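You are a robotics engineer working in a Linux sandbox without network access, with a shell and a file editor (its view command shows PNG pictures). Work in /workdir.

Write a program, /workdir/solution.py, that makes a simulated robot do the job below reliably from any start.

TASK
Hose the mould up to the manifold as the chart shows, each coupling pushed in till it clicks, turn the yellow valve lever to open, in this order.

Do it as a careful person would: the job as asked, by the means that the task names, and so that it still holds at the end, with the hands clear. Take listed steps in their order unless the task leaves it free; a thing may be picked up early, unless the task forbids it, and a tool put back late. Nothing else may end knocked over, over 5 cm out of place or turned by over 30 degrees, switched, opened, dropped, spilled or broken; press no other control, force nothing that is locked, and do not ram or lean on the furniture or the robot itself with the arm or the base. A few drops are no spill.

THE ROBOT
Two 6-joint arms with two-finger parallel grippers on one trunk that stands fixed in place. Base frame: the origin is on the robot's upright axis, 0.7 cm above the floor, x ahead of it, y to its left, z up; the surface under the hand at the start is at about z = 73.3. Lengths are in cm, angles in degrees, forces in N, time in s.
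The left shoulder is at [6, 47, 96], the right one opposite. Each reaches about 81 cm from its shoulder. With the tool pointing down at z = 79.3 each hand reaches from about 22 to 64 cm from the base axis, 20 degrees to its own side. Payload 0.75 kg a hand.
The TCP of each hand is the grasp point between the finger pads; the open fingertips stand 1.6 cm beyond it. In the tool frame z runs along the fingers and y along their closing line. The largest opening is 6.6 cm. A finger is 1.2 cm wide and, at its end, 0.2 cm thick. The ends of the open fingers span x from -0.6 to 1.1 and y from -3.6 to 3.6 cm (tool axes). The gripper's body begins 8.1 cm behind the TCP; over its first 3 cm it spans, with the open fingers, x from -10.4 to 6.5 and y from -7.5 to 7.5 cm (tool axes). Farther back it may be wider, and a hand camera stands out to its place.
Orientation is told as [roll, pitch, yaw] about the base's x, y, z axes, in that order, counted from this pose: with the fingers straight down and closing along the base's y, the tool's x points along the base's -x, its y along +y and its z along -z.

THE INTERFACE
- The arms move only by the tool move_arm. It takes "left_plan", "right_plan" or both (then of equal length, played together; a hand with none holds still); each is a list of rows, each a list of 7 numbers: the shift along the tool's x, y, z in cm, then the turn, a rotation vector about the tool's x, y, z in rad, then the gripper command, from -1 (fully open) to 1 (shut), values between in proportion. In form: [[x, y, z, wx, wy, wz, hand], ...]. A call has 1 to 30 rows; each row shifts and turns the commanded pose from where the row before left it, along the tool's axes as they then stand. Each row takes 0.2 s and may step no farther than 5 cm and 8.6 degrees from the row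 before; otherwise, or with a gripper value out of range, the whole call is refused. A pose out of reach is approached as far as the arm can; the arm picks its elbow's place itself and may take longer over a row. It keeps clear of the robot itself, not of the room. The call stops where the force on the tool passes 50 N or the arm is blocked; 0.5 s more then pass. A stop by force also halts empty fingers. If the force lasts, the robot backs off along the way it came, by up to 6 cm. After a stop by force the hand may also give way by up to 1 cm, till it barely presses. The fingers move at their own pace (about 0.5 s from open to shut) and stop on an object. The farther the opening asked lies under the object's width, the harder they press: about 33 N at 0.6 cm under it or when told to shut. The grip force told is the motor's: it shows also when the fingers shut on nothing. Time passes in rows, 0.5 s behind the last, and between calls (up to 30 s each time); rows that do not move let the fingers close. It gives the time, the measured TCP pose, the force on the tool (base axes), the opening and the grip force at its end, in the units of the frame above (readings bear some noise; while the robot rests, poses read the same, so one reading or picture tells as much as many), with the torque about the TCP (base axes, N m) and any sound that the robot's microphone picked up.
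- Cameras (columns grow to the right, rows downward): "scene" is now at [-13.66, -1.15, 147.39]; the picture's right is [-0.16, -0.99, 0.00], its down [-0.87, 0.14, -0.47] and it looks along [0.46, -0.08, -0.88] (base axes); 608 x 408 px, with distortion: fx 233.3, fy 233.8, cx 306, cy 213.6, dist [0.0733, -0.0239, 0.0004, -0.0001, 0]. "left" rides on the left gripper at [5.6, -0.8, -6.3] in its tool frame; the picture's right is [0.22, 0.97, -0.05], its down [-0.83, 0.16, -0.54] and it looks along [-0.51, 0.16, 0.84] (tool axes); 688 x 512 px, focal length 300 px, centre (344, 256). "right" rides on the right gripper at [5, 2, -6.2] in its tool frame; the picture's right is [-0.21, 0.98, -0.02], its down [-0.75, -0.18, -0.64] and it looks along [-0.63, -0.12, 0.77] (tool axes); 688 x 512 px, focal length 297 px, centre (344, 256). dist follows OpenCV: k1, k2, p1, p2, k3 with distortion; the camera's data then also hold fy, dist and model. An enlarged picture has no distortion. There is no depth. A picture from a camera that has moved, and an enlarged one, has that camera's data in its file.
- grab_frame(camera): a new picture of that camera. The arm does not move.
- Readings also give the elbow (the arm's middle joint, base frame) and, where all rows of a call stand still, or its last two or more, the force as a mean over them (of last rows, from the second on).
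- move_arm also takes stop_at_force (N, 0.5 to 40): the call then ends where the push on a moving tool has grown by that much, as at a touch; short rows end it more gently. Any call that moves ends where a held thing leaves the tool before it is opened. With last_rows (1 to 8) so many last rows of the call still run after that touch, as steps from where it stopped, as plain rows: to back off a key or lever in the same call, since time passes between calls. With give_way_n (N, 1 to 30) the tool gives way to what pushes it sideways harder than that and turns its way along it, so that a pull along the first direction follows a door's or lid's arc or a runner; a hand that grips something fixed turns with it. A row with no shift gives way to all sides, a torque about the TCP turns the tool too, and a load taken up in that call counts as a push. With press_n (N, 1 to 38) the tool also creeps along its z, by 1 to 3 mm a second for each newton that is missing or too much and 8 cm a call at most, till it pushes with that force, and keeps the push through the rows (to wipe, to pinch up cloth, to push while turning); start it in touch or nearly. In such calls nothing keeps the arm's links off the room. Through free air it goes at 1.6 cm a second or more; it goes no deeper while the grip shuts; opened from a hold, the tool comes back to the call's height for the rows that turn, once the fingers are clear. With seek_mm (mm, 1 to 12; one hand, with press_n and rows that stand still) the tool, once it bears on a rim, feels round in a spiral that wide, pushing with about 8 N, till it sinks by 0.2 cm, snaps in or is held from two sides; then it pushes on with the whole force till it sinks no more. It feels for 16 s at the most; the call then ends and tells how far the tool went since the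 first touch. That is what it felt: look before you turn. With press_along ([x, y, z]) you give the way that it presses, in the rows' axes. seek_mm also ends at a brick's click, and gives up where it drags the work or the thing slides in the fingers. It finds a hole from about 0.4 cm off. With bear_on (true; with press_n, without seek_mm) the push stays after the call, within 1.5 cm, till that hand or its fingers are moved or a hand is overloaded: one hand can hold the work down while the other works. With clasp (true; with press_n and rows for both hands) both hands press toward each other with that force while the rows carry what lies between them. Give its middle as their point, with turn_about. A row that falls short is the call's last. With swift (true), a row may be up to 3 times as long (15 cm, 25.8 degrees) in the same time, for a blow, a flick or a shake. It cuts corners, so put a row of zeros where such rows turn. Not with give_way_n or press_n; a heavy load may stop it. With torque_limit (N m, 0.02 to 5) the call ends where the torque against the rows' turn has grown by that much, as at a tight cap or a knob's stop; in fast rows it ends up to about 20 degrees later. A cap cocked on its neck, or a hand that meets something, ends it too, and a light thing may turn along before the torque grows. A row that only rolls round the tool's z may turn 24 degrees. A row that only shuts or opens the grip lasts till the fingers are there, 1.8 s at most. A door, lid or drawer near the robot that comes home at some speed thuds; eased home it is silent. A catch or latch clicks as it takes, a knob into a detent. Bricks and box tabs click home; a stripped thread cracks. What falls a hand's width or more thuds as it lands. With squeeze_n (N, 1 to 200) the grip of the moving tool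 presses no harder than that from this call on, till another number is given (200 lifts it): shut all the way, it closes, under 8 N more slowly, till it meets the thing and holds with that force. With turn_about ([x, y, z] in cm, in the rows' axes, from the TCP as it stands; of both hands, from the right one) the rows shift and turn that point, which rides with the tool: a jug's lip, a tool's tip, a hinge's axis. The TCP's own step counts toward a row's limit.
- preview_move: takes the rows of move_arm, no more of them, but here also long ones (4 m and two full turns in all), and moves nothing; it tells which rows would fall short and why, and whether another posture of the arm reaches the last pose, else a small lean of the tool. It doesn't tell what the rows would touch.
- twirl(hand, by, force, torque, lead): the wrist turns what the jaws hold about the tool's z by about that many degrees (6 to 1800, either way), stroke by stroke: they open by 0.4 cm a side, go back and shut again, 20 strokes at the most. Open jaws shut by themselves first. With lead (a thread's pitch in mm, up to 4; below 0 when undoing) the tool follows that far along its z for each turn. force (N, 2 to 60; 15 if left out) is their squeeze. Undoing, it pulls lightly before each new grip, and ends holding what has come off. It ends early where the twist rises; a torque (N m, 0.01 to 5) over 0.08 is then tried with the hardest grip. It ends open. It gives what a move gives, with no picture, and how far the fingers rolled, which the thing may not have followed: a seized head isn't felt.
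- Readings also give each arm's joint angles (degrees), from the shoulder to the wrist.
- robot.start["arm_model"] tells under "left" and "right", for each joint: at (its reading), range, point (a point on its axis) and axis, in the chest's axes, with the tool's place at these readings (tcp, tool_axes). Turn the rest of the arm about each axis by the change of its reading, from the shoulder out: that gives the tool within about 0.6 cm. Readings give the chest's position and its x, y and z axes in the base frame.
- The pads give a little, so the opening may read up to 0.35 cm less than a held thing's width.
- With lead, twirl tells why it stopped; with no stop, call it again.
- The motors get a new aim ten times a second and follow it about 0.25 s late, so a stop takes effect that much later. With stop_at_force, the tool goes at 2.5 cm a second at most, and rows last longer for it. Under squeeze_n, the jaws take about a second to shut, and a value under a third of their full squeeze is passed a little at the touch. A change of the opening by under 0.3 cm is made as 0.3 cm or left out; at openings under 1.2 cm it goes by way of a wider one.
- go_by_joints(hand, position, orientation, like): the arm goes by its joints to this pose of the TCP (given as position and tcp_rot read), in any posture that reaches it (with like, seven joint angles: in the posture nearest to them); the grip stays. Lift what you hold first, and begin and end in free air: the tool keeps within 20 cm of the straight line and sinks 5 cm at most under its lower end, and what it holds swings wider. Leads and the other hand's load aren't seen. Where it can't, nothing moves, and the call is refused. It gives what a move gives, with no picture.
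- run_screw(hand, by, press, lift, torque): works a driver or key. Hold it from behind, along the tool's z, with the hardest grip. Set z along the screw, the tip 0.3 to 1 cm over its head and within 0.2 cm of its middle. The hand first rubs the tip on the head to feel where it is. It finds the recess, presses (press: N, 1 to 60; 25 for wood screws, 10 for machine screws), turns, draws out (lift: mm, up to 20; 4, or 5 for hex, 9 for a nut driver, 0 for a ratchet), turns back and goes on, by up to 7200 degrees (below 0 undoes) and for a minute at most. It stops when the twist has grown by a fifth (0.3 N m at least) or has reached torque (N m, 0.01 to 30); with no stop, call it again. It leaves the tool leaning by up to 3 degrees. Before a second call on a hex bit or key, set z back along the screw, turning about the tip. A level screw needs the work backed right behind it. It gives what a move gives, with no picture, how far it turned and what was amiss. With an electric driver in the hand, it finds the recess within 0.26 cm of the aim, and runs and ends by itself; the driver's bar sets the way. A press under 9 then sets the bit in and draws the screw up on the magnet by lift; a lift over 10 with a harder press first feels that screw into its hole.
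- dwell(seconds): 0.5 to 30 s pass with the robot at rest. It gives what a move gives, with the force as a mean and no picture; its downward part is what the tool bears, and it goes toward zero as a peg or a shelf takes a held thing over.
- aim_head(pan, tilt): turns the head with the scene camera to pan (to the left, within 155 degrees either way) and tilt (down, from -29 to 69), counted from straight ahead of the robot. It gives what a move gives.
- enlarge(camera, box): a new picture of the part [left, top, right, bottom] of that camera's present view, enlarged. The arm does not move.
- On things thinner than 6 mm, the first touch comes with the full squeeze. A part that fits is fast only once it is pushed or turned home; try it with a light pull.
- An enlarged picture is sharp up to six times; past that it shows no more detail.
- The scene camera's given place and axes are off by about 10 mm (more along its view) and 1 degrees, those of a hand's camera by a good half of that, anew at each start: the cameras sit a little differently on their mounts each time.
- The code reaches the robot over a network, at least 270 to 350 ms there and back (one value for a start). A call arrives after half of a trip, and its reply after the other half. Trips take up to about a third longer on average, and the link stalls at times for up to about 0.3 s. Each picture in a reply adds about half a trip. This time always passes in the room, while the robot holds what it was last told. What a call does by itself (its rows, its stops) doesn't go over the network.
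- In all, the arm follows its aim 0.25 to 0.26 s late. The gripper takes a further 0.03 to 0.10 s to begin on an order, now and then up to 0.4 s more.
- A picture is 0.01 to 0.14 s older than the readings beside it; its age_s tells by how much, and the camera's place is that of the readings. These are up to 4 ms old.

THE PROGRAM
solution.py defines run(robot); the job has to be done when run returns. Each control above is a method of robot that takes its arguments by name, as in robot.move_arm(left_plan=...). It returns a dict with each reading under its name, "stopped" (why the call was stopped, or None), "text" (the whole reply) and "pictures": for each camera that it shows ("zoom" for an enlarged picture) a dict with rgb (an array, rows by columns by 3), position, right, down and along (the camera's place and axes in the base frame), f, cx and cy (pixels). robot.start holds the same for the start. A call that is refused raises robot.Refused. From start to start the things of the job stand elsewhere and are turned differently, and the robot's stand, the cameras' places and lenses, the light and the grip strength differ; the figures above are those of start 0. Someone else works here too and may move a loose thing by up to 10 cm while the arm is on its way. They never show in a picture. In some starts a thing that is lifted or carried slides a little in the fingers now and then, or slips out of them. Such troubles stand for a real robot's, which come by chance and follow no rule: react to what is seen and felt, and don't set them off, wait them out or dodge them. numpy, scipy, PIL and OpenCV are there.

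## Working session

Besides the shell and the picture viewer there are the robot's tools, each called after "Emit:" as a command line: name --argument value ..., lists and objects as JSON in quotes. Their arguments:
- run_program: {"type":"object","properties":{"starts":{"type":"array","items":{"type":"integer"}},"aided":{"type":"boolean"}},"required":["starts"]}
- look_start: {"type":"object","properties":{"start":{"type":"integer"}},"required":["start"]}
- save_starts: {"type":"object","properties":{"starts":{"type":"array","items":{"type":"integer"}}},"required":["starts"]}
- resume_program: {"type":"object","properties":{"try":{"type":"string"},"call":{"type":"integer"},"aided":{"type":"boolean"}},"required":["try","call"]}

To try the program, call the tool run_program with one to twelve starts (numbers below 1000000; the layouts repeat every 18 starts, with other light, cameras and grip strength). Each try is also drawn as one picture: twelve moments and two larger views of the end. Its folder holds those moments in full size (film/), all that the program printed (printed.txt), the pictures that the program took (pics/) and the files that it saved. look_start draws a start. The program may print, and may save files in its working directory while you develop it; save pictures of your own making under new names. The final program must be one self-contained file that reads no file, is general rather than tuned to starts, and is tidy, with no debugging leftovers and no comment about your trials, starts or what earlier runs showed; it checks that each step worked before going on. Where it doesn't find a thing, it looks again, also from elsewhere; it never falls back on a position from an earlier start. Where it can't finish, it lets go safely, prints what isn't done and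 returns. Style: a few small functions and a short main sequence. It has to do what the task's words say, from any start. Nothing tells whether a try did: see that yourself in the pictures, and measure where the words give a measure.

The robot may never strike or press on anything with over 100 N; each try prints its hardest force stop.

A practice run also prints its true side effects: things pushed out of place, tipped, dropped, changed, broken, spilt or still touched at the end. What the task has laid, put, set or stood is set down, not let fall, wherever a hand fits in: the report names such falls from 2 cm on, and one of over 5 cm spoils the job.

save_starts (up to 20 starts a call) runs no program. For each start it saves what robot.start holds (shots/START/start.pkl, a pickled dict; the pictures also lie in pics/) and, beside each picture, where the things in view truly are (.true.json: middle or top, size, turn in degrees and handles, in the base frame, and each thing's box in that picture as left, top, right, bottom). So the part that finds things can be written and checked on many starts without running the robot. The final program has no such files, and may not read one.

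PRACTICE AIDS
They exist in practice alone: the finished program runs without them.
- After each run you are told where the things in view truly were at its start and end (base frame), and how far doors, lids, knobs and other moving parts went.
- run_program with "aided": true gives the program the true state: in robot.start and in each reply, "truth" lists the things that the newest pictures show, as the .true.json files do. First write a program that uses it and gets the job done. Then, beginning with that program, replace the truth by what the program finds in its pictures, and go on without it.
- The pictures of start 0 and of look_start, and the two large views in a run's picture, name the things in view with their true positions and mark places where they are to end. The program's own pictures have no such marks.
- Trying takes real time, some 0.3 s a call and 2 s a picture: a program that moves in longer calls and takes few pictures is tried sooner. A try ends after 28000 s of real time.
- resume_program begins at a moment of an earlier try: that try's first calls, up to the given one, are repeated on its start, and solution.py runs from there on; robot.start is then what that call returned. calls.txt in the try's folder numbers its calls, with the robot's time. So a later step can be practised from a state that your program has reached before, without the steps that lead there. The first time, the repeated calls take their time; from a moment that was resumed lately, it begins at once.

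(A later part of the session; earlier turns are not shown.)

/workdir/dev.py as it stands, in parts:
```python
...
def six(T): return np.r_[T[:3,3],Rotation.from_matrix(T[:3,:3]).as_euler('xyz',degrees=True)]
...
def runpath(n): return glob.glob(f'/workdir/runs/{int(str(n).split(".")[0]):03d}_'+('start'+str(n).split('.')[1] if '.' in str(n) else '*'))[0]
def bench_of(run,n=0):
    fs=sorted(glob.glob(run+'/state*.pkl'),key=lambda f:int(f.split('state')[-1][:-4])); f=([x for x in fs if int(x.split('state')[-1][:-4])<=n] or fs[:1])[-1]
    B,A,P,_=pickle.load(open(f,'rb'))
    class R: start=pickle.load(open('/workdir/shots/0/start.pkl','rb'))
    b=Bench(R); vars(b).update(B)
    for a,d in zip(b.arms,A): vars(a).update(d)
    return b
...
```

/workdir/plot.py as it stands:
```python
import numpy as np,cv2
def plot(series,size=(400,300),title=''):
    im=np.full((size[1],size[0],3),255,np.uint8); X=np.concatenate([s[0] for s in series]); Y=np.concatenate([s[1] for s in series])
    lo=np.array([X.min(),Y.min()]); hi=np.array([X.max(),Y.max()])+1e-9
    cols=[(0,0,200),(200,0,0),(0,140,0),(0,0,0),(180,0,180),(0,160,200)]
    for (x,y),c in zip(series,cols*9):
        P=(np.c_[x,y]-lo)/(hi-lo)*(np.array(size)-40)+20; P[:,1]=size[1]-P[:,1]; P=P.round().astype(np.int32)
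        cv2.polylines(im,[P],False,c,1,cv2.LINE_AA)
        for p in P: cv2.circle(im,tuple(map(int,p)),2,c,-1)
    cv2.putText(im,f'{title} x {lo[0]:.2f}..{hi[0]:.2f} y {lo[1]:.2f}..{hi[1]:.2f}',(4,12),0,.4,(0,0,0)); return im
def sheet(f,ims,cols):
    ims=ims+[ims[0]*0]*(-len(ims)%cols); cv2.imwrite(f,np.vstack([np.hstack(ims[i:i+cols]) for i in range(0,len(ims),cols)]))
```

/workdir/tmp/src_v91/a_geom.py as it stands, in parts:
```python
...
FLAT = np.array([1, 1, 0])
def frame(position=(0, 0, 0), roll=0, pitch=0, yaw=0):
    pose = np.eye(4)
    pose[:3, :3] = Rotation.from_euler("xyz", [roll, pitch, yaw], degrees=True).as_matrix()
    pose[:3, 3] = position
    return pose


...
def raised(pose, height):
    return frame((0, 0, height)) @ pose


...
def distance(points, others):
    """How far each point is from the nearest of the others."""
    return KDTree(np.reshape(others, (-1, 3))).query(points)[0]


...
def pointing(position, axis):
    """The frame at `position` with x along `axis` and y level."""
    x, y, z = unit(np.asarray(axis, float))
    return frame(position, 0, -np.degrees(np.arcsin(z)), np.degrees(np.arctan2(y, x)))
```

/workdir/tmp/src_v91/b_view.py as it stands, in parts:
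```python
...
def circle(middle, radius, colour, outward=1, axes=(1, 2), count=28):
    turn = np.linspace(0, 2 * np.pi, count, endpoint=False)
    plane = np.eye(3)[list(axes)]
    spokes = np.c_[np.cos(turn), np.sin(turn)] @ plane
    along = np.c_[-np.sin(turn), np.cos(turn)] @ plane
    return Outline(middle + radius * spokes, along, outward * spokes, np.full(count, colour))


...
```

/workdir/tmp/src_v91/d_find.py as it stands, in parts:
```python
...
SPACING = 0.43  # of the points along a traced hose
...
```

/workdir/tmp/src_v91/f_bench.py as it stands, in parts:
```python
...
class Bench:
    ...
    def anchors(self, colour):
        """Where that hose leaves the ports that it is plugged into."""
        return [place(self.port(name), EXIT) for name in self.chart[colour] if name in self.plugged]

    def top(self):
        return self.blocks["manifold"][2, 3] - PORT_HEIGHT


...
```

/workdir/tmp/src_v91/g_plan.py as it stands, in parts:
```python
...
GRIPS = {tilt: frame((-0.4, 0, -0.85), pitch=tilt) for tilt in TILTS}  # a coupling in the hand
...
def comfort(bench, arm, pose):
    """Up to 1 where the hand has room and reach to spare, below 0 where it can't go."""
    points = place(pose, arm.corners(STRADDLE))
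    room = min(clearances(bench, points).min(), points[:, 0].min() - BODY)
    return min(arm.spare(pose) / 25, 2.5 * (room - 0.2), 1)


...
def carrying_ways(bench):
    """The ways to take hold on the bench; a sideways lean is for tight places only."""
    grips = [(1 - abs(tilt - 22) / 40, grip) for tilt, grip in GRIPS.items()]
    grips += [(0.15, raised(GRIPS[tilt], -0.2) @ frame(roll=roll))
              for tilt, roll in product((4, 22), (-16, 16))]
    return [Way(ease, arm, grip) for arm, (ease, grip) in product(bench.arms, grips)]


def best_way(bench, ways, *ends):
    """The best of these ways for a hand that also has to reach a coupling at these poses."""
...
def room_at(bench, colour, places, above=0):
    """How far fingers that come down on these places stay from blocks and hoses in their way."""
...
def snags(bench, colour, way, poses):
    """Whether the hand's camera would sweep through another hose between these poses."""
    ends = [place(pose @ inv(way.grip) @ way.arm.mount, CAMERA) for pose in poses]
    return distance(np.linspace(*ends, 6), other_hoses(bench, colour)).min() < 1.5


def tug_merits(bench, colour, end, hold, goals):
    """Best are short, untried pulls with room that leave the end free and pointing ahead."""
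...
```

```bash
cd /workdir && cat src/f_bench.py src/e_arm.py; cat dev.py m1.py devwrap.py su.py
```

```text
# ---------------------------------------------------------------- the bench

class Bench:
    """What is known of the work, in one frame that both arms and the head camera share."""

    def __init__(self, robot):
        self.robot = robot
        self.arms = [Arm(robot, "left"), Arm(robot, "right")]
        self.blocks, self.hoses, self.chart, self.plugged = {}, {}, None, set()
        self.order = list(PORTS)
        self.clicks = {}  # the push at which the coupling that is now in each port has clicked
        self.tugged = []  # the places that hoses have been drawn to
        self.over_loops = 18.5  # how high to pass over hung hoses, which may stand up
        self.head, self.head_fix = None, np.eye(4)

    def aim_head(self, pan, tilt):
        self.robot.aim_head(pan=pan, tilt=tilt)
        self.head = take_view(self.robot, "scene").pose

    def look(self, point, width):
        camera = self.head @ self.head_fix
        view = take_view(self.robot, "scene", camera, np.asarray(point, float), width)
        view.pose = camera
        return view

    def port(self, name):
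        block, y = PORTS[name]
        return self.blocks[block] @ frame((0, y, 0))

    def colour(self, name):
        return next(colour for colour, names in self.chart.items() if name in names)

    def anchors(self, colour):
        """Where that hose leaves the ports that it is plugged into."""
        return [place(self.port(name), EXIT) for name in self.chart[colour] if name in self.plugged]

    def top(self):
        return self.blocks["manifold"][2, 3] - PORT_HEIGHT


def first_found(what, attempts):
    for found in attempts:
        if found is not None:
            return found
    raise Failed(f"{what} was not found")


def find_block_anywhere(bench, view, name):
    """Look closely at the likeliest places of a block in this view of the head camera."""
    places = BENCH_MIDDLE + grid((28, 0.7), (45, 0.7), (0, 1))
    for _ in range(3):
        guess = coarse_pose(view, SHAPES[name], places, range(-115, 116, 5), grain=0.6)
        pose = find_block(bench.look(guess[:3, 3], 40), name, guess, 1, 1)
        if pose is not None:
            view.hide(place(pose, [spot[0] for spot in SHAPES[name].spots]))
            return pose
        places = places[norm(places - guess[:3, 3], axis=1) > 4]
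    return None


def overviews(bench):
    for pan, tilt, y, width in ((-4, 52, 5, 125), (15, 45, 25, 90), (-10, 48, -10, 90),
                                (0, 50, 0, 150)):
        bench.aim_head(pan, tilt)
        yield bench.look(BENCH_MIDDLE + (3, y, 0), width)


def finger_views(arm):
    for yaw in (0, 25, -25, 50, -50):
        arm.move(frame((32, arm.home[1, 3] * 0.55, 100), yaw=yaw), rest=2)
        view = take_view(arm.robot, arm.side)
        view.pose = arm.given_mount
        yield view


def viewpoints(arm, block, count):
    """Widely different poses, well above the work, from which the hand sees a block's ports."""
    poses = []
    for yaw, tilt, roll, far in product((0, -20, 20, -40, 40), (32, 22, 0), (0, -20, 20), (27, 34)):
        down = np.radians(tilt + 42 if tilt else 40)
        lens = arm.mount[:3, 3] * (1, 0 if tilt else -2, 1)
        target = lens + far * np.array([np.cos(down), 0, -np.sin(down)])
        pose = frame(block[:3, 3], roll, -tilt, heading(block) + yaw) @ frame(-target)
        if arm.spare(pose) > 5 and pose[2, 3] > block[2, 3] + 10 and 28 < pose[0, 3] < 56:
            poses.append(pose)
    chosen = poses[:1]
    while 0 < len(chosen) < min(count, len(poses)):
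        chosen.append(max(poses, key=lambda p: min(norm(p[:3, :3] - q[:3, :3]) for q in chosen)))
    return sorted(chosen, key=heading)


def solve_offsets(bench, sightings):
    """Fit the arms' joint offsets and the blocks' level poses to what the hands have seen."""
    seen = dict(bench.blocks)

    def misfit(x):
        for arm, offsets in zip(bench.arms, x[:12].reshape(2, 6)):
            arm.offsets = np.radians(offsets)
        for (name, pose), step in zip(seen.items(), x[12:].reshape(2, 4)):
            bench.blocks[name] = frame(pose[:3, 3] + step[:3], yaw=heading(pose) + step[3])
        errors = [untwist(inv(bench.blocks[name]) @ arm.pose_at(angles + arm.offsets) @ relative)
                  for arm, angles, name, relative in sightings]
        misfit.e = np.array(errors)  #DEV
        return np.r_[np.ravel(errors / np.repeat([0.12, 0.01], 3)),
                     x / np.r_[[0.7, 0.7, 0.7, 3, 3, 3] * 2, [5] * 8]]

    misfit(least_squares(misfit, np.zeros(20), loss="soft_l1", f_scale=2).x)
    note('calib', len(sightings), np.sqrt((misfit.e**2).mean(0))*[1,1,1,57,57,57], *[np.degrees(a.offsets) for a in bench.arms], *bench.blocks.values())  #DEV
    return seen


def align_head(bench, view, seen):
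    """Correct the head camera's pose so that it sees the blocks where the hands do."""
    def pixels(blocks):
        points = [place(blocks[name], SHAPES[name].outline.points[::9]) for name in seen]
        return view.project(np.concatenate(points)).ravel()

    def misfit(step):
        view.pose = bench.head @ twist(step)
        return np.r_[(pixels(bench.blocks) - wanted) / 0.5, step / np.repeat([1.5, 0.015], 3)]

    view.pose = bench.head
    wanted = pixels(seen)
    bench.head_fix = twist(least_squares(misfit, np.zeros(6)).x)
    note('head', bench.head_fix)  #DEV


def survey(bench):
    """Read the chart, find the blocks, and calibrate cameras and arms on them."""
    for arm in bench.arms:
        arm.mount = first_found("a finger", map(find_camera_mount, finger_views(arm)))
        arm.go_home()
    for view in overviews(bench):
        bench.chart = read_chart(view) or bench.chart
        bench.blocks = {name: find_block_anywhere(bench, view, name) for name in SOLIDS}
        if all(found is not None for found in (bench.chart, *bench.blocks.values())):
            break
    else:
        raise Failed("the chart, the mould or the manifold was not found")
    sightings = []
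    for arm in bench.arms:
        for name, block in bench.blocks.items():
            for pose in viewpoints(arm, block, 4):
                arm.move(pose, rest=3)
                found = find_block(arm.look(block[:3, 3], 36), name, block, 5, 8)
                note('sight', arm.side, name, arm.pose(), found)  #DEV
                if found is not None:
                    sightings.append((arm, arm.angles(), name, inv(arm.pose()) @ found))
        arm.move(raised(arm.pose(), 8), rest=0)
        arm.go_home()
        if sum(sighting[0] is arm for sighting in sightings) < 2:
            raise Failed(f"the {arm.side} hand does not see the ports")
    align_head(bench, view, solve_offsets(bench, sightings))


# ---------------------------------------------------------------- the arms

OPEN = 6.6
BODY = 18.5  # the robot's own front
# Corners of the hand's rail and bracket, and of its camera in the camera's frame.
PALM = [*product((-2.8, 2.8), (-7.5, -5, -2, 2, 5, 7.5), [8.1]),
        *product((6.5, 10.4), (-2.2, 2.2), [9.6])]
CAMERA = list(product((-1, 1), (-1, 1), (-2, 0)))
JOINT_RANGES = np.array([[-120, -40, 18, -85, 10, -168], [120, 78.5, 152, 85, 120, 168]])
STIFFNESS = np.array([7000, 30000, 30000, 7500, 15000, 1000])  # of the joints, N cm a radian
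SLACK = np.radians([0.4, 2.2, 1.4, 0.8, 1.2, 0.8])  # what a joint's command loses in turning back
MOST_LAG = np.radians(6.7)  # a joint that lags much more counts as blocked
SIDEWAYS_FORCE = 15  # the most that the first joint gives, in N


def about_y(angle):
    c, s = np.cos(angle), np.sin(angle)
    return np.array([[c, 0, s], [0, 1, 0], [-s, 0, c]])


def about_z(angle):
    c, s = np.cos(angle), np.sin(angle)
    return np.array([[c, -s, 0], [s, c, 0], [0, 0, 1]])


class Arm:
    """One arm. Its hand's frame lies at the TCP: x away from the camera, z up the fingers."""

    def __init__(self, robot, side):
        self.robot, self.side, self.reply = robot, side, robot.start
        model = robot.start["arm_model"][side]
        points = np.array(model["point"])
        self.shoulder = points[1] + robot.start["chest position"]
        self.links = norm(np.diff([points[1], points[3], points[5], model["tcp"]], axis=0), axis=1)
        self.home = frame((27, np.sign(self.shoulder[1]) * 52, 108))
        self.offsets = np.zeros(6)  # true joint angles less the motors' angles
        self.aim, self.jaws = self.pose(), OPEN
        self.given_mount = inv(self.aim) @ View(robot.start["pictures"][side]).pose
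        self.mount = self.given_mount
        self.lead = np.zeros(6)  # how far the command has to run ahead of the hand
        self.sounds = []

    def __getitem__(self, reading):
        return self.reply[f"{self.side}_{reading}"]

    def angles(self):
        return self.joints(frame(self["position"], *self["tcp_rot"])) + self.offsets

    def pose(self):
        return self.pose_at(self.angles())

    def joints(self, pose):
        """The joint angles for that pose, or for the nearest one that the arm stretches to."""
        upper, fore, hand = self.links
        wrist = pose[:3, 3] + hand * pose[:3, 2] - self.shoulder
        bend = (wrist @ wrist - upper ** 2 - fore ** 2) / (2 * upper * fore)
        elbow = np.arccos(np.clip(bend, -1, np.cos(np.radians(JOINT_RANGES[0, 2] - 1))))
        shoulder = np.arccos(unit(wrist)[2]) - np.angle(upper + fore * np.exp(1j * elbow))
        waist = np.arctan2(wrist[1], wrist[0])
        rest = (about_z(waist) @ about_y(shoulder + elbow)).T @ pose[:3, :3] * [-1, 1, -1]
        way = np.copysign(1, rest[0, 2])
        return np.array([waist, shoulder, elbow, np.arctan2(way * rest[1, 2], way * rest[0, 2]),
                         way * np.arccos(rest[2, 2]),
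                         np.arctan2(way * rest[2, 1], -way * rest[2, 0])])

    def pose_at(self, joints):
        upper = about_z(joints[0]) @ about_y(joints[1])
        fore = upper @ about_y(joints[2])
        hand = fore @ about_z(joints[3]) @ about_y(joints[4]) @ about_z(joints[5])
        pose = np.eye(4)
        pose[:3, :3] = hand * [-1, 1, -1]
        pose[:3, 3] = self.shoulder + self.links @ [upper[:, 2], fore[:, 2], hand[:, 2]]
        return pose

    def spare(self, pose):
        """Degrees left before a joint leaves its useful range; below 0 out of reach."""
        return np.min((np.degrees(self.joints(pose)) - JOINT_RANGES) * [[1], [-1]])

    def outward(self, pose):
        """How far that pose's x points away from the shoulder; only that way is the arm stiff."""
        return unit((pose[:3, 3] - self.shoulder) * FLAT) @ pose[:3, 0]

    def corners(self, width):
        """Points on the outside of the hand at that opening, in the hand's frame."""
        fingers = finger(width, 1, range(8)) + finger(width, -1, range(8))
        return np.r_[fingers, PALM, place(self.mount, CAMERA)]

    def within_reach(self, pose):
        ahead = max(0, BODY - place(pose, self.corners(0))[:, 0].min())
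        return self.pose_at(self.joints(frame((ahead, 0, 0)) @ pose))

    def path(self, start, goal, count):
        """Poses along the straight line, turned as the joints would turn them."""
        poses = [self.pose_at(joints)
                 for joints in np.linspace(self.joints(start), self.joints(goal), count + 1)]
        for pose, position in zip(poses, np.linspace(start[:3, 3], goal[:3, 3], count + 1)):
            pose[:3, 3] = position
        return [start, *map(self.within_reach, poses[1:])]

    def move(self, *poses, step=3.0, rest=1, **guard):
        """Lead the commanded pose through these poses, by so many cm a row."""
        rows = []
        for pose in poses:
            pose = self.pose_at(self.joints(pose) - self.offsets)
            sizes = norm(steps(self.path(self.aim, pose, 8)).reshape(-1, 2, 3), axis=2) * [8, 190]
            path = self.path(self.aim, pose, int(sizes.max() / step) + 1)
            rows += list(steps(path))
            self.aim = path[-1]
        rows = [[*map(float, row * np.tile([-1, 1, -1], 2)), float(1 - 2 * self.jaws / OPEN)]
                for row in rows + [np.zeros(6)] * rest]
        for i in range(0, len(rows), 30):
            self.reply = self.robot.move_arm(**{f"{self.side}_plan": rows[i:i + 30]}, **guard)
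            if self.reply.get("heard"):
                self.sounds.append(self.reply["heard"])
                note('heard', self.reply["heard"])  #DEV
            self.check_arrival()

    def check_arrival(self):
        if self.reply["stopped"] or "out of reach" in self.reply["text"]:
            note('STOP', [v for k, v in self.reply.items() if k == 'stopped' or 'reach' in k])  #DEV
            self.aim = frame(self["position"], *self["tcp_rot"])
            raise Stopped(f"the {self.side} arm was stopped")

    def swing(self, pose):
        """Go by the joints. This also sets the commanded pose anew."""
        self.reply = self.robot.go_by_joints(
            hand=self.side, position=pose[:3, 3].tolist(),
            orientation=Rotation.from_matrix(pose[:3, :3]).as_euler("xyz", degrees=True).tolist(),
            like=np.degrees(np.insert(self.joints(pose), 2, 0)).tolist())
        self.aim = pose
        self.check_arrival()

    def go_home(self):
        """Leave the head camera's view."""
        try:
            self.swing(self.home)
        except self.robot.Refused:
            self.move(self.home)
            self.swing(self.home)

    def ease(self, *poses, learn=0.0, **guard):
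        """Glide through near poses, and learn that share of the miss at the last. Gives the miss.

        The joints stick and jump in small moves, but trail an even move always alike.
        """
        self.move(*(pose @ twist(self.lead) for pose in poses), step=0.6, **guard)
        miss = untwist(inv(poses[-1]) @ self.pose())
        self.lead = self.lead - learn * miss
        return miss

    def feel(self, pose, learn=0.0):
        """Glide to that pose, unless something resists."""
        push = unit((self.pose() - pose)[:3, 3]) @ self["wrist_force"]
        return self.ease(pose, learn=learn, stop_at_force=float(np.clip(28 - push, 18, 40)))

    def pressing(self, pose, point, force):
        """The command, past `pose`, at which the hand exerts that force at `point`."""
        joints = self.joints(pose @ twist(self.lead))
        local = place(inv(self.pose_at(joints)), point)
        levers = [(place(self.pose_at(joints + d), local) - point) * 1e4 for d in 1e-4 * np.eye(6)]
        ahead = joints + levers @ force / STIFFNESS - self.angles()
        return self.pose_at(self.angles() + ahead.clip(-MOST_LAG, MOST_LAG))

    def press(self, point, force, *poses, step=0.6):
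        self.move(*(self.pressing(pose, point, force) for pose in poses), step=step)

    def grip(self, width):
        self.jaws = width
        self.move()

    def look(self, point=None, width=None):
        """The camera's view, or its enlarged view of so many cm around a point."""
        camera = self.pose() @ self.mount
        view = take_view(self.robot, self.side, camera, point, width)
        view.pose = camera
        for side in (-1, 1):
            if self.jaws or side * self.mount[1, 3] > self["opening"] / 2:
                view.hide(place(self.pose(), finger(self["opening"], side, (0, 5))))
        return view


def take_view(robot, name, camera=None, point=None, width=None):
    if point is None:
        return View(robot.grab_frame(camera=name)["pictures"][name])
    lens = View(robot.start["pictures"][name])
    lens.pose = camera
    half = lens.size / 2 * np.clip(width * lens.scale(point) / lens.size[0], 1 / 6, 0.95)
    middle = np.clip(lens.project(point), half, lens.size - half)
    box = [int(edge) for edge in np.r_[middle - half, middle + half]]
    return View(robot.enlarge(camera=name, box=box)["pictures"]["zoom"])
import glob,json,pickle,sys,os
for f in sorted(glob.glob('/workdir/src/[a-y]_*.py')): exec(compile(open(f).read(),f,'exec'))
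from mont import mont
np.set_printoptions(precision=2,suppress=True,linewidth=200)
def loadpic(f):
    d=json.load(open(f[:-4]+'.json')); d['rgb']=cv2.imread(f)[...,::-1]; return d
def load(f): return View(loadpic(f))
def six(T): return np.r_[T[:3,3],Rotation.from_matrix(T[:3,:3]).as_euler('xyz',degrees=True)]
def draw(v,items,s=1,crop=None):
    im=np.clip(v.rgb[...,::-1],0,255).astype(np.uint8); im=cv2.resize(im,None,fx=s,fy=s,interpolation=cv2.INTER_CUBIC); allp=[]
    for T,o,h in items:
        if callable(o): o=o(place(inv(T),v.pose[:3,3]))
        P=(v.project(place(T,o.points))+.5)*s-.5; allp.append(P)
        if h is None or len(h)!=len(P): h=np.ones(len(P),bool)
        for p,k in zip(P,h):
            if abs(p).max()<1e4: cv2.circle(im,tuple(int(x) for x in np.round(p*8)),8,(0,255,0) if k else (255,0,255),-1,cv2.LINE_AA,3)
    if crop:
        c=np.concatenate(allp).mean(0); im=cv2.getRectSubPix(im,crop,tuple(float(x) for x in np.clip(c.round(),0,np.array(im.shape[1::-1])-1)))
    return im
def logpics(run):
    L=[l for l in pickle.load(open(run+'/log.pkl','rb')) if l[1]=='pic']
    F=[f for f in sorted(glob.glob(run+'/pics/*.png')) if '/000_' not in f]
    assert len(L)==len(F)
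    return [(f,l[0],l[3]) for f,l in zip(F,L)]
def read(l,h): return frame(l[h+'_position'],*l[h+'_tcp_rot'])
def note(*a):
    if VERB: print(*[six(x) if getattr(x,'shape',0)==(4,4) else x for x in a])
VERB=False
def truths(c): return []
def runpath(n): return glob.glob(f'/workdir/runs/{int(str(n).split(".")[0]):03d}_'+('start'+str(n).split('.')[1] if '.' in str(n) else '*'))[0]
def bench_of(run,n=0):
    fs=sorted(glob.glob(run+'/state*.pkl'),key=lambda f:int(f.split('state')[-1][:-4])); f=([x for x in fs if int(x.split('state')[-1][:-4])<=n] or fs[:1])[-1]
    B,A,P,_=pickle.load(open(f,'rb'))
    class R: start=pickle.load(open('/workdir/shots/0/start.pkl','rb'))
    b=Bench(R); vars(b).update(B)
    for a,d in zip(b.arms,A): vars(a).update(d)
    return b
def views(run):
    """{call number: (camera, file, log entry)}"""
    L=[l for l in pickle.load(open(run+'/log.pkl','rb')) if l[1]=='pic']
    F=sorted((f for f in glob.glob(run+'/pics/*.png')),key=lambda f:int(os.path.basename(f).split('_')[0]))[-len(L):]
    return {l[3]['n']:(l[0],f,l[3]) for f,l in zip(F,L)}
def view_at(run,n,V=None):
    cam,f,r=(V or views(run))[n]; b=bench_of(run,n); v=load(f); a=None
    if cam=='scene': v.pose=b.head@b.head_fix
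    else: a=b.arms[cam=='right']; a.reply=r; v.pose=a.pose()@a.mount; [v.hide(place(a.pose(),finger(a['opening'],s,(0,5)))) for s in(-1,1) if a['opening']>2 or s*a.mount[1,3]>a['opening']/2]
    return v,b,a,r


def run(robot):
    bench = restored(robot)
    try:
        if bench is None:
            bench = Bench(robot); survey(bench)
        hose_up(bench)
        snapshot(bench)
        open_valve(bench)
    except Failed as why: print(why)
    bench.look((48,-5,75),70)


import pickle as _pk
class _Spy:
    def __init__(s,r): s._r=r; s.start=r.start; s.Refused=r.Refused; s.log=[]; s.last=r.start; s.n=0; s.truth=r.start.get('truth')
    def __getattr__(s,name):
        f=getattr(s._r,name)
        def g(**k):
            r=f(**k); s.n+=1
            slim=lambda d:{a:b for a,b in d.items() if a not in('pictures','arm_model')}
            if 'time' in r: s.last=r
            if r.get('pictures'): s.truth=r.get('truth'); s.log.append((k['camera'],'pic',k,{**slim(s.last),'truth':s.truth,'n':s.n}))
            else: s.log.append((name,'call',k,{**slim(r),'n':s.n}))
            return r
        return g
_run=run
def run(robot):
    global SPY
    SPY=_Spy(robot); np.set_printoptions(precision=2,suppress=True,linewidth=200)
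    try: _run(SPY)
    finally:
        _pk.dump(SPY.log,open('log.pkl','wb')); _pk.dump(_notes,open('notes.pkl','wb'))
        open('notes.txt','w').write('\n'.join(' '.join(' '.join(str(six(x) if getattr(x,'shape',0)==(4,4) else round(x,2) if isinstance(x,float) else x).split()) for x in n) for n in _notes)+'\n')
_notes=[]
def six(T): return np.r_[T[:3,3],Rotation.from_matrix(T[:3,:3]).as_euler('xyz',degrees=True)]
def note(*a): _notes.append((SPY.n,*a))
def truths(colour): return [(t['centre'],t['yaw']+90,t.get('tilt')) for t in SPY.truth or [] if t['name']==colour+' coupling']
def snapshot(b):
    keep=lambda o:{k:v for k,v in vars(o).items() if k not in('robot','reply','arms')}
    _pk.dump((keep(b),[keep(a) for a in b.arms],{k:{**{x:y for x,y in p.items() if x!='rgb'},'shape':np.shape(p['rgb'])} for k,p in SPY.start['pictures'].items()},SPY.n),open(f'state{SPY.n}.pkl','wb')); note('SNAP')
def restored(robot):
    if '_STATE' not in globals(): return None
    import base64
    B,A,P,SPY.n=_pk.loads(base64.b64decode(_STATE)); robot.start={**robot.start,'pictures':{k:{**p,'rgb':np.zeros(p['shape'],np.uint8)} for k,p in P.items()}}
    b=Bench(robot); vars(b).update(B)
    for a,d in zip(b.arms,A): vars(a).update(d)
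    return b
# su.py run... : the steps of each run; details only where something stands out
from dev import *
np.set_printoptions(precision=1)
for k in sys.argv[1:]:
  for run in sorted(glob.glob(f'/workdir/runs/{int(k.split(".")[0]):03d}_'+('start'+k.split('.')[1] if '.' in k else '*'))):
    N=pickle.load(open(run+'/notes.pkl','rb')); S=[i for i,n in enumerate(N) if n[1]=='SNAP']; out=[]
    for a,b in zip(S,S[1:]+[len(N)]):
        G={}
        for n in N[a:b]: G.setdefault(n[1],[]).append(n[2:])
        if 'SHIFT' in G: x=G['SHIFT'][0]; s=('TUG' if x[1]=='TUG' else 'shift')+f' {x[0]} {x[2][0]}'; g=x[3]
        elif 'PLAN' in G: x=G['PLAN'][0]; s=f'{x[1][:3]} {x[2][0]}{x[3]:.1f}'; g=x[4]
        elif 'lever' in G: s='lever '+str([round(x[1]) for x in G['lever']]); g=None
        elif 'FAILED' in G or 'push' in G: s='?'; g=None
        else: continue
        s=f'@{N[a][0]} {s}'+(f' t{six(g)[4]:.0f}' if g is not None else '')
        if len(G.get('down',[]))>2: s+=f" dn{len(G['down'])} {G['down'][-1][1][:3]}"
        if 'opening' in G and not 1.6<G['opening'][0][0]<1.72: s+=f" op{G['opening'][0][0]}"
        if 'sight' in G and min(x[2] for x in G['sight'])<32: s+=f" h{min(x[2] for x in G['sight'])}"
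        if len(G.get('run',[]))>5: R=[x for x in G['run'] if x[0]>0]; s+=f" runs{len(G['run'])}/{len(R)}"
        if 'push' in G: s+=f" F{G['push'][-1][0]}"
        if 'LOST' in G: s+=' LOST'+G['LOST'][0][0]
        if 'STOP' in G: s+=' STOP'*len(G['STOP'])
        if 'FAILED' in G: s+=' FAIL '+G['FAILED'][0][0][-24:]
        out.append(' '.join(s.split()))
    print(run[14:],' | '.join(out))
```

```bash
cd /workdir && python su.py 109; cat pv.py; cat ns.py
```

```text
109_start116 @47 1 r1.0 t16 h14 runs7/1 F52 | @101 shift black l t22 | @123 3 r0.5 t4 F48 | @171 shift black l t22 | @192 2 r0.9 t16 F40 | @234 RET l1.0 t16 F20 | @270 TUG blue r t-2 STOP FAIL he right arm was stopped | @280 TUG blue r t10 op0.0 | @294 TUG blue r t-2 op0.0 | @308 TUG blue r t10 op0.0 | @322 TUG blue r t10 op0.0 | @336 TUG blue r t10 op0.0 | @350 TUG blue r t-2 op0.66 | @364 TUG blue r t10 op0.6 | @378 4 r1.0 t16 F52 | @424 shift blue r t4 | @444 FLO l0.9 t22 F20 | @479 lever [89, 0]
109_start44 @47 1 r1.0 t16 h18 F20 | @81 shift black l t22 | @103 3 r0.5 t4 F72 FAIL did not click in port 3 | @156 ? F16 | @175 shift black l t22 | @196 2 r1.0 t16 runs11/4 F40 | @258 RET l1.0 t16 F20 | @291 TUG blue r t-2 STOP FAIL he right arm was stopped | @301 TUG blue r t10 op0.0 | @315 TUG blue r t-2 op0.0 | @329 TUG blue r t4 op0.0 | @343 TUG blue r t4 op0.0 | @357 TUG blue r t4 op0.0 | @371 TUG blue r t4 op0.0 | @385 TUG blue r t4 op0.59 | @399 4 r1.0 t16 F28 | @434 FLO l-1.0 t4 FAIL can get at the blue hose | @438 FLO l-1.0 t4 FAIL can get at the blue hose | @442 FLO l-1.0 t4 FAIL can get at the blue hose | @446 FLO l-1.0 t4 FAIL can get at the blue hose | @450 FLO l-1.0 t4 FAIL can get at the blue hose | @454 FLO l-1.0 t4 FAIL can get at the blue hose | @458 FLO l-1.0 t4 FAIL can get at the blue hose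 | @462 FLO l-1.0 t4 FAIL can get at the blue hose
109_start62 @47 1 r1.0 t16 h11 runs8/2 F40 | @101 shift black l t22 | @123 3 r0.5 t4 F72 FAIL did not click in port 3 | @172 ? F8 | @189 shift black l t22 | @210 2 r0.9 t16 F32 | @250 RET l1.0 t16 F24 | @284 TUG blue r t10 op0.0 | @298 TUG blue r t10 op0.0 | @312 TUG blue r t10 op0.0 | @326 TUG blue r t10 op0.0 | @340 TUG blue r t10 op0.0 | @354 TUG blue r t10 op0.0 | @368 TUG blue r t10 op0.0 | @382 TUG blue r t-2 op0.0 | @396 4 r1.0 t16 F56 | @438 FLO l-1.0 t4 FAIL can get at the blue hose | @442 FLO l-1.0 t4 FAIL can get at the blue hose | @446 FLO l-1.0 t4 FAIL can get at the blue hose | @450 FLO l-1.0 t4 FAIL can get at the blue hose | @454 FLO l-1.0 t4 FAIL can get at the blue hose | @458 FLO l-1.0 t4 FAIL can get at the blue hose | @462 FLO l-1.0 t4 FAIL can get at the blue hose | @466 FLO l-1.0 t4 FAIL can get at the blue hose
109_start98 @47 1 r1.0 t16 h11 F20 | @81 shift black l t22 | @103 3 r0.5 t4 h7 F72 FAIL did not click in port 3 | @150 ? F20 | @170 shift black l t22 | @190 2 r1.0 t16 h29 F60 FAIL did not click in port 2 | @238 ? F32 | @261 RET l1.0 t16 F20 | @294 TUG blue r t-2 STOP FAIL he right arm was stopped | @304 TUG blue r t4 op0.0 | @318 TUG blue r t10 op0.0 | @332 TUG blue r t-2 op0.62 | @346 TUG blue l t28 op0.65 | @360 shift blue r t22 | @381 FLO l1.0 t16 F16 | @413 4 r1.0 t16 h25 F24 | @449 lever [89, 0]
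# pv.py run cols scale n n n ... : pictures by call number (hand views turned upright)
from dev import *
from plot import sheet
run=runpath(sys.argv[1]); V=views(run); s=float(sys.argv[3]); ims=[]
for n in map(int,sys.argv[4:]):
    n=max(k for k in V if k<=n); im=cv2.imread(V[n][1])
    if V[n][0]!='scene': im=im[::-1,::-1]
    im=cv2.resize((255*(im/255)**.8).astype(np.uint8),(int(688*s),int(688*s*im.shape[0]/im.shape[1])),interpolation=cv2.INTER_AREA if s<1 else cv2.INTER_CUBIC)
    cv2.putText(im,f'{n} {V[n][0]}',(3,14),0,.5,(0,255,255),1); ims.append(im)
h=max(i.shape[0] for i in ims); sheet('tmp/m.png',[np.pad(i,((0,h-i.shape[0]),(0,0),(0,0))) for i in ims],int(sys.argv[2]))
# nt.py run [from to] : notes
from dev import *
run=runpath(sys.argv[1])
a,b=(int(sys.argv[2]),int(sys.argv[3])) if len(sys.argv)>3 else (0,1e9)
keys=sys.argv[4].split(',') if len(sys.argv)>4 else None
for n in pickle.load(open(run+'/notes.pkl','rb')):
    if a<=n[0]<=b and (keys is None or n[1] in keys): print(' '.join(' '.join(str(six(x) if getattr(x,'shape',0)==(4,4) else round(x,2) if isinstance(x,float) else x).split()) for x in n)[:220])
```

```bash
cd /workdir && python ns.py 109.62 284 326 SHIFT,PLAN,ends,opening,hose; rm -f tmp/m.png; python pv.py 109.62 2 1 50 104 287 301
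```

```text
287 hose blue 66
287 hose black 38
287 hose red 101
288 ends blue [ 47.15 -21.29 73.92 0.12 3.26 -79.92] ([61.4, -0.9, 78.9], -52.0, 91) ([47.4, -21.6, 74.2], -81.0, 90)
288 PLAN blue FLOW left -1.0 [-0.4 0. -0.85 0. 4. 0. ] (np.True_, np.True_, np.True_, np.float64(30.248665591777247))
288 SHIFT blue TUG right [-0.4 0. -0.85 0. 10. 0. ] [ 47.15 -21.29 73.92 0.12 3.26 -79.92] [ 44.4 -8.98 74.38 0. 0. -87.24] [ 41.4 -3.78 74.38 0. 0. -87.24]
292 opening 0.0
301 hose blue 66
301 hose black 34
301 hose red 94
302 ends blue [ 47.11 -21.28 73.95 0.13 3.48 -79.73] ([61.4, -0.9, 78.9], -52.0, 91) ([47.4, -21.6, 74.2], -81.0, 90)
302 PLAN blue FLOW left -1.0 [-0.4 0. -0.85 0. 4. 0. ] (np.True_, np.True_, np.True_, np.float64(30.223990106966667))
302 SHIFT blue TUG right [-0.4 0. -0.85 0. 10. 0. ] [ 47.11 -21.28 73.95 0.13 3.48 -79.73] [ 44.56 -9.02 74.38 0. 0. -88.66] [ 41.56 -3.82 74.38 0. 0. -88.66]
306 opening 0.0
315 hose blue 68
315 hose black 35
315 hose red 97
316 ends blue [ 47.14 -21.3 73.9 0.13 3.41 -79.57] ([61.4, -0.9, 78.9], -52.0, 91) ([47.3, -21.6, 74.2], -81.0, 90)
316 PLAN blue FLOW left -1.0 [-0.4 0. -0.85 0. 4. 0. ] (np.True_, np.False_, np.True_, np.float64(30.255518325327042))
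316 SHIFT blue TUG right [-0.4 0. -0.85 0. 10. 0. ] [ 47.14 -21.3 73.9 0.13 3.41 -79.57] [ 44.48 -8.9 74.38 0. 0. -83.41] [ 41.48 -3.71 74.38 0. 0. -83.41]
320 opening 0.0
```

View /workdir/tmp/m.png

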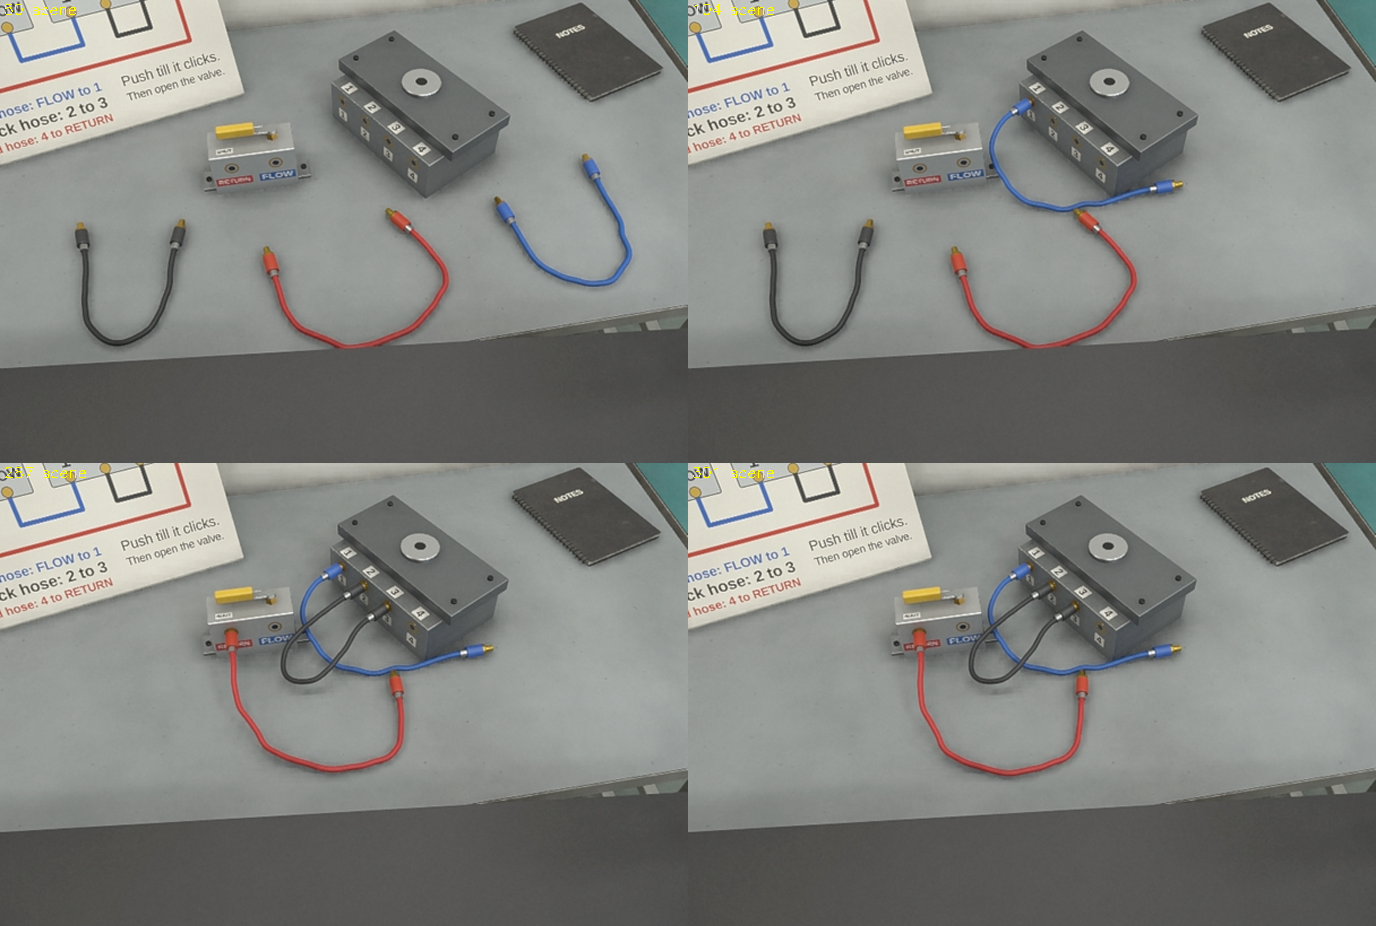

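```bash
cd /workdir && cat > t120.py <<'E'
from dev import *
np.set_printoptions(precision=1)
run=runpath('109.62'); b=bench_of(run,298)
end=frame((47.15,-21.29,73.92),0.12,3.26,-79.92)
print('top',b.top(),'room',room_at(b,'blue',end[:3,3],above=1.5))
for arm in b.arms:
  for tilt in (4,22):
    print(arm.side,tilt,[(r,round(comfort(b,arm,end@inv(raised(GRIPS[tilt],-0.2)@frame(roll=r))),2)) for r in (-40,-32,-24,-16,0,16,24,32,40)])
own=b.hoses['blue']; colour='blue'; e=end[:3,3]
pulls = np.concatenate([circle(0, far, "", axes=(0, 1), count=18).points for far in (6, 9, 12)])
b.tugged=[]
for i in np.flatnonzero((own[:, 2] < b.top() + 2) & (distance(own, e) > 4))[::2]:
    near = own[distance(own, own[i]) < 2]
    axis = np.linalg.svd(near - near.mean(0))[2][0] * FLAT
    point = np.r_[own[i, :2], b.top() + 0.7]
    goals = point + pulls
    draws = distance(goals, e) > norm(e - point) + 3
    for anchor in b.anchors(colour):
        draws &= distance(goals, anchor) < max(norm(point - anchor) + 1, 0.85 * SPACING * i - 3)
    m=tug_merits(b,colour,e,point,goals); m[~draws]=-999
    k=m.argmax()
    print(i,point,round(float(room_at(b,colour,point)),1),draws.sum(),round(m[k]),goals[k],[round(best_way(b,carrying_ways(b),pointing(point,w)).comfort,2) for w in (axis,-axis)],
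      [round(best_way(b,[y for y in carrying_ways(b) if not snags(b,colour,y,[pointing(point,w),pointing(goals[k],w)])],pointing(point,w),pointing(goals[k],w)).comfort,2) for w in (axis,-axis)])
print(b.hoses['red'][-6:])
E
python t120.py; grep -n "SPACING\|def middle_line" -A0 src/*.py | head; sed -n '/def middle_line/,/^def /p' src/d_find.py
```

```text
top 73.67573720873624 room 0.7047822978622413
left 4 [(-40, np.float64(-0.5)), (-32, np.float64(-0.5)), (-24, np.float64(-0.5)), (-16, np.float64(-0.5)), (0, np.float64(-0.5)), (16, np.float64(-0.5)), (24, np.float64(-0.5)), (32, np.float64(-0.5)), (40, np.float64(-0.5))]
left 22 [(-40, np.float64(-0.5)), (-32, np.float64(-0.5)), (-24, np.float64(-0.5)), (-16, np.float64(-0.5)), (0, np.float64(-0.5)), (16, np.float64(-0.5)), (24, np.float64(-0.5)), (32, np.float64(-0.5)), (40, np.float64(-0.5))]
right 4 [(-40, np.float64(-1.26)), (-32, np.float64(-0.5)), (-24, np.float64(-0.5)), (-16, np.float64(-0.5)), (0, np.float64(-0.5)), (16, np.float64(-0.5)), (24, np.float64(-0.5)), (32, np.float64(-0.5)), (40, np.float64(-0.5))]
right 22 [(-40, np.float64(-0.5)), (-32, np.float64(-0.5)), (-24, np.float64(-0.5)), (-16, np.float64(-0.5)), (0, np.float64(-0.5)), (16, np.float64(-0.5)), (24, np.float64(-0.5)), (32, np.float64(-0.5)), (40, np.float64(-0.5))]
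34 [46.3  1.4 74.4] -1.3 9 -127 [47.4  7.3 74.4] [np.float64(0.12), 0.85] [np.float64(-1.0), 0.15]
36 [46.1  1.  74.4] -1.8 9 -129 [47.1  6.9 74.4] [0.15, 0.85] [np.float64(-1.0), 0.15]
38 [45.7  0.4 74.4] -1.5 10 -125 [46.7  6.3 74.4] [0.15, np.float64(0.95)] [np.float64(-1.0), np.float64(0.22)]
40 [44.7 -1.2 74.4] -1.7 11 -111 [46.7 10.7 74.4] [np.float64(0.24), 1.0] [np.float64(-1.0), np.float64(-1.0)]
42 [44.5 -1.9 74.4] -1.5 12 -107 [46.6  9.9 74.4] [np.float64(0.26), 0.85] [np.float64(-1.0), np.float64(-1.0)]
44 [44.4 -2.8 74.4] -0.8 12 -98 [46.4  9.  74.4] [0.4, 0.7] [np.float64(-1.0), np.float64(-1.0)]
46 [44.2 -3.1 74.4] -0.4 12 -94 [46.3  8.7 74.4] [0.4, 0.7] [np.float64(-1.0), np.float64(-1.0)]
48 [44.1 -4.1 74.4] 0.4 12 -84 [46.2  7.7 74.4] [np.float64(0.18), 1.0] [np.float64(-0.62), np.float64(-0.35)]
50 [43.9 -5.  74.4] 1.4 13 -74 [46.   6.8 74.4] [0.15, 1.0] [np.float64(-0.2), np.float64(-0.35)]
52 [43.6 -5.9 74.4] 2.3 13 -64 [45.7  5.9 74.4] [np.float64(0.43), 1.0] [np.float64(-0.35), 0.15]
54 [43.6 -6.8 74.4] 2.1 14 -54 [41.6  5.  74.4] [0.55, 1.0] [np.float64(-0.3), np.float64(0.26)]
56 [44.1 -7.9 74.4] 1.8 15 4 [41.1 -2.7 74.4] [0.7, np.float64(0.85)] [np.float64(0.53), np.float64(0.85)]
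58 [44.4 -9.  74.4] 2.0 15 10 [41.4 -3.8 74.4] [0.7, 0.4] [np.float64(0.24), 0.4]
60 [ 44.5 -10.   74.4] 2.1 16 16 [41.5 -4.8 74.4] [0.15, np.float64(-0.65)] [np.float64(-0.27), np.float64(-0.65)]
62 [ 44.4 -10.9  74.4] 1.7 17 17 [39.9 -3.1 74.4] [0.15, np.float64(-1.0)] [np.float64(-1.0), np.float64(-1.0)]
64 [ 44.3 -11.5  74.4] 1.3 17 14 [39.8 -3.7 74.4] [0.15, np.float64(-1.0)] [np.float64(-0.45), np.float64(-1.0)]
[[41.9 -8.9 74.2]
 [41.9 -9.4 74.2]
 [41.9 -8.5 74.2]
 [42.4 -9.  74.2]
 [42.4 -8.5 74.2]
 [42.5 -9.4 74.2]]
src/d_find.py:7:SPACING = 0.43  # of the points along a traced hose
--
src/d_find.py:110:def middle_line(points, start, bridge):
--
src/g_plan.py:212:            draws &= distance(goals, anchor) < max(norm(point - anchor) + 1, 0.85 * SPACING * i - 3)
--
src/h_work.py:96:            along = SPACING * np.arange(len(points)) - 3
def middle_line(points, start, bridge):
    """The longest line through these points near `start`, in order from there to its far end."""
    near = KDTree(points).query_ball_point(np.unique(np.round(points), axis=0), 1.2)
    points = np.array([points[rows].mean(0) for rows in near if len(rows) > 12] or [start])
    gaps = norm(points[:, None] - points, axis=2)
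    vanishing = points[:, 0] < SEEN_FROM
    along = dijkstra(gaps ** 1.5 * (gaps < np.where(np.outer(vanishing, vanishing), 20, bridge)))
    far = norm(points - start, axis=1)
    along = along[np.argmax(np.isfinite(along) @ np.maximum(40 - far, 1) - far)]
    return points[np.argsort(along)[:np.isfinite(along).sum()]]


def fit_coupling(view, colour, guesses, reach, slack):
```

```bash
cd /workdir && grep -n "SOLIDS" -B2 -A6 src/c_models.py | head -60; cat > t121.py <<'E'
from dev import *
np.set_printoptions(precision=1)
run=runpath('109.62'); b=bench_of(run,298)
end=frame((47.15,-21.29,73.92),0.12,3.26,-79.92)
print(six(b.blocks['mould']), six(inv(b.blocks['mould'])@end))
E
python t121.py; ls runs/109_start62/film; rm -f tmp/m.png; python pv.py 109.62 2 1 286 288
```

```text
19-         "2": ("mould", 2.8), "3": ("mould", -2.8), "4": ("mould", -8.4)}
20-# Each block as boxes between two corners: body, valve stem and shut lever; body and top plate.
21:SOLIDS = {"manifold": [((0, -6.2, -6), (5.5, 6.2, 2.3)), ((1.9, -4, 0), (3.5, 0, 4.2)),
22-                       ((2, -1.1, 0), (3.4, 4.5, 5.3))],
23-          "mould": [((0, -11.5, -6), (14, 11.5, 2.1)), ((2.8, -13, -6), (15, 13, 4.7))]}
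24-
25-# Spots are (point, look, weight) and serve the coarse search; the outline serves the fit.
26-Shape = namedtuple("Shape", "spots outline")
27-
[ 54.9  -6.8  79.2   0.3   0.3 -54.6] [  7.3 -14.7  -5.2   0.    2.8 -25.3]
00_0s.png
01_44s.png
02_73s.png
03_115s.png
04_165s.png
05_213s.png
06_304s.png
07_382s.png
08_530s.png
09_733s.png
10_814s.png
11_930s.png
```

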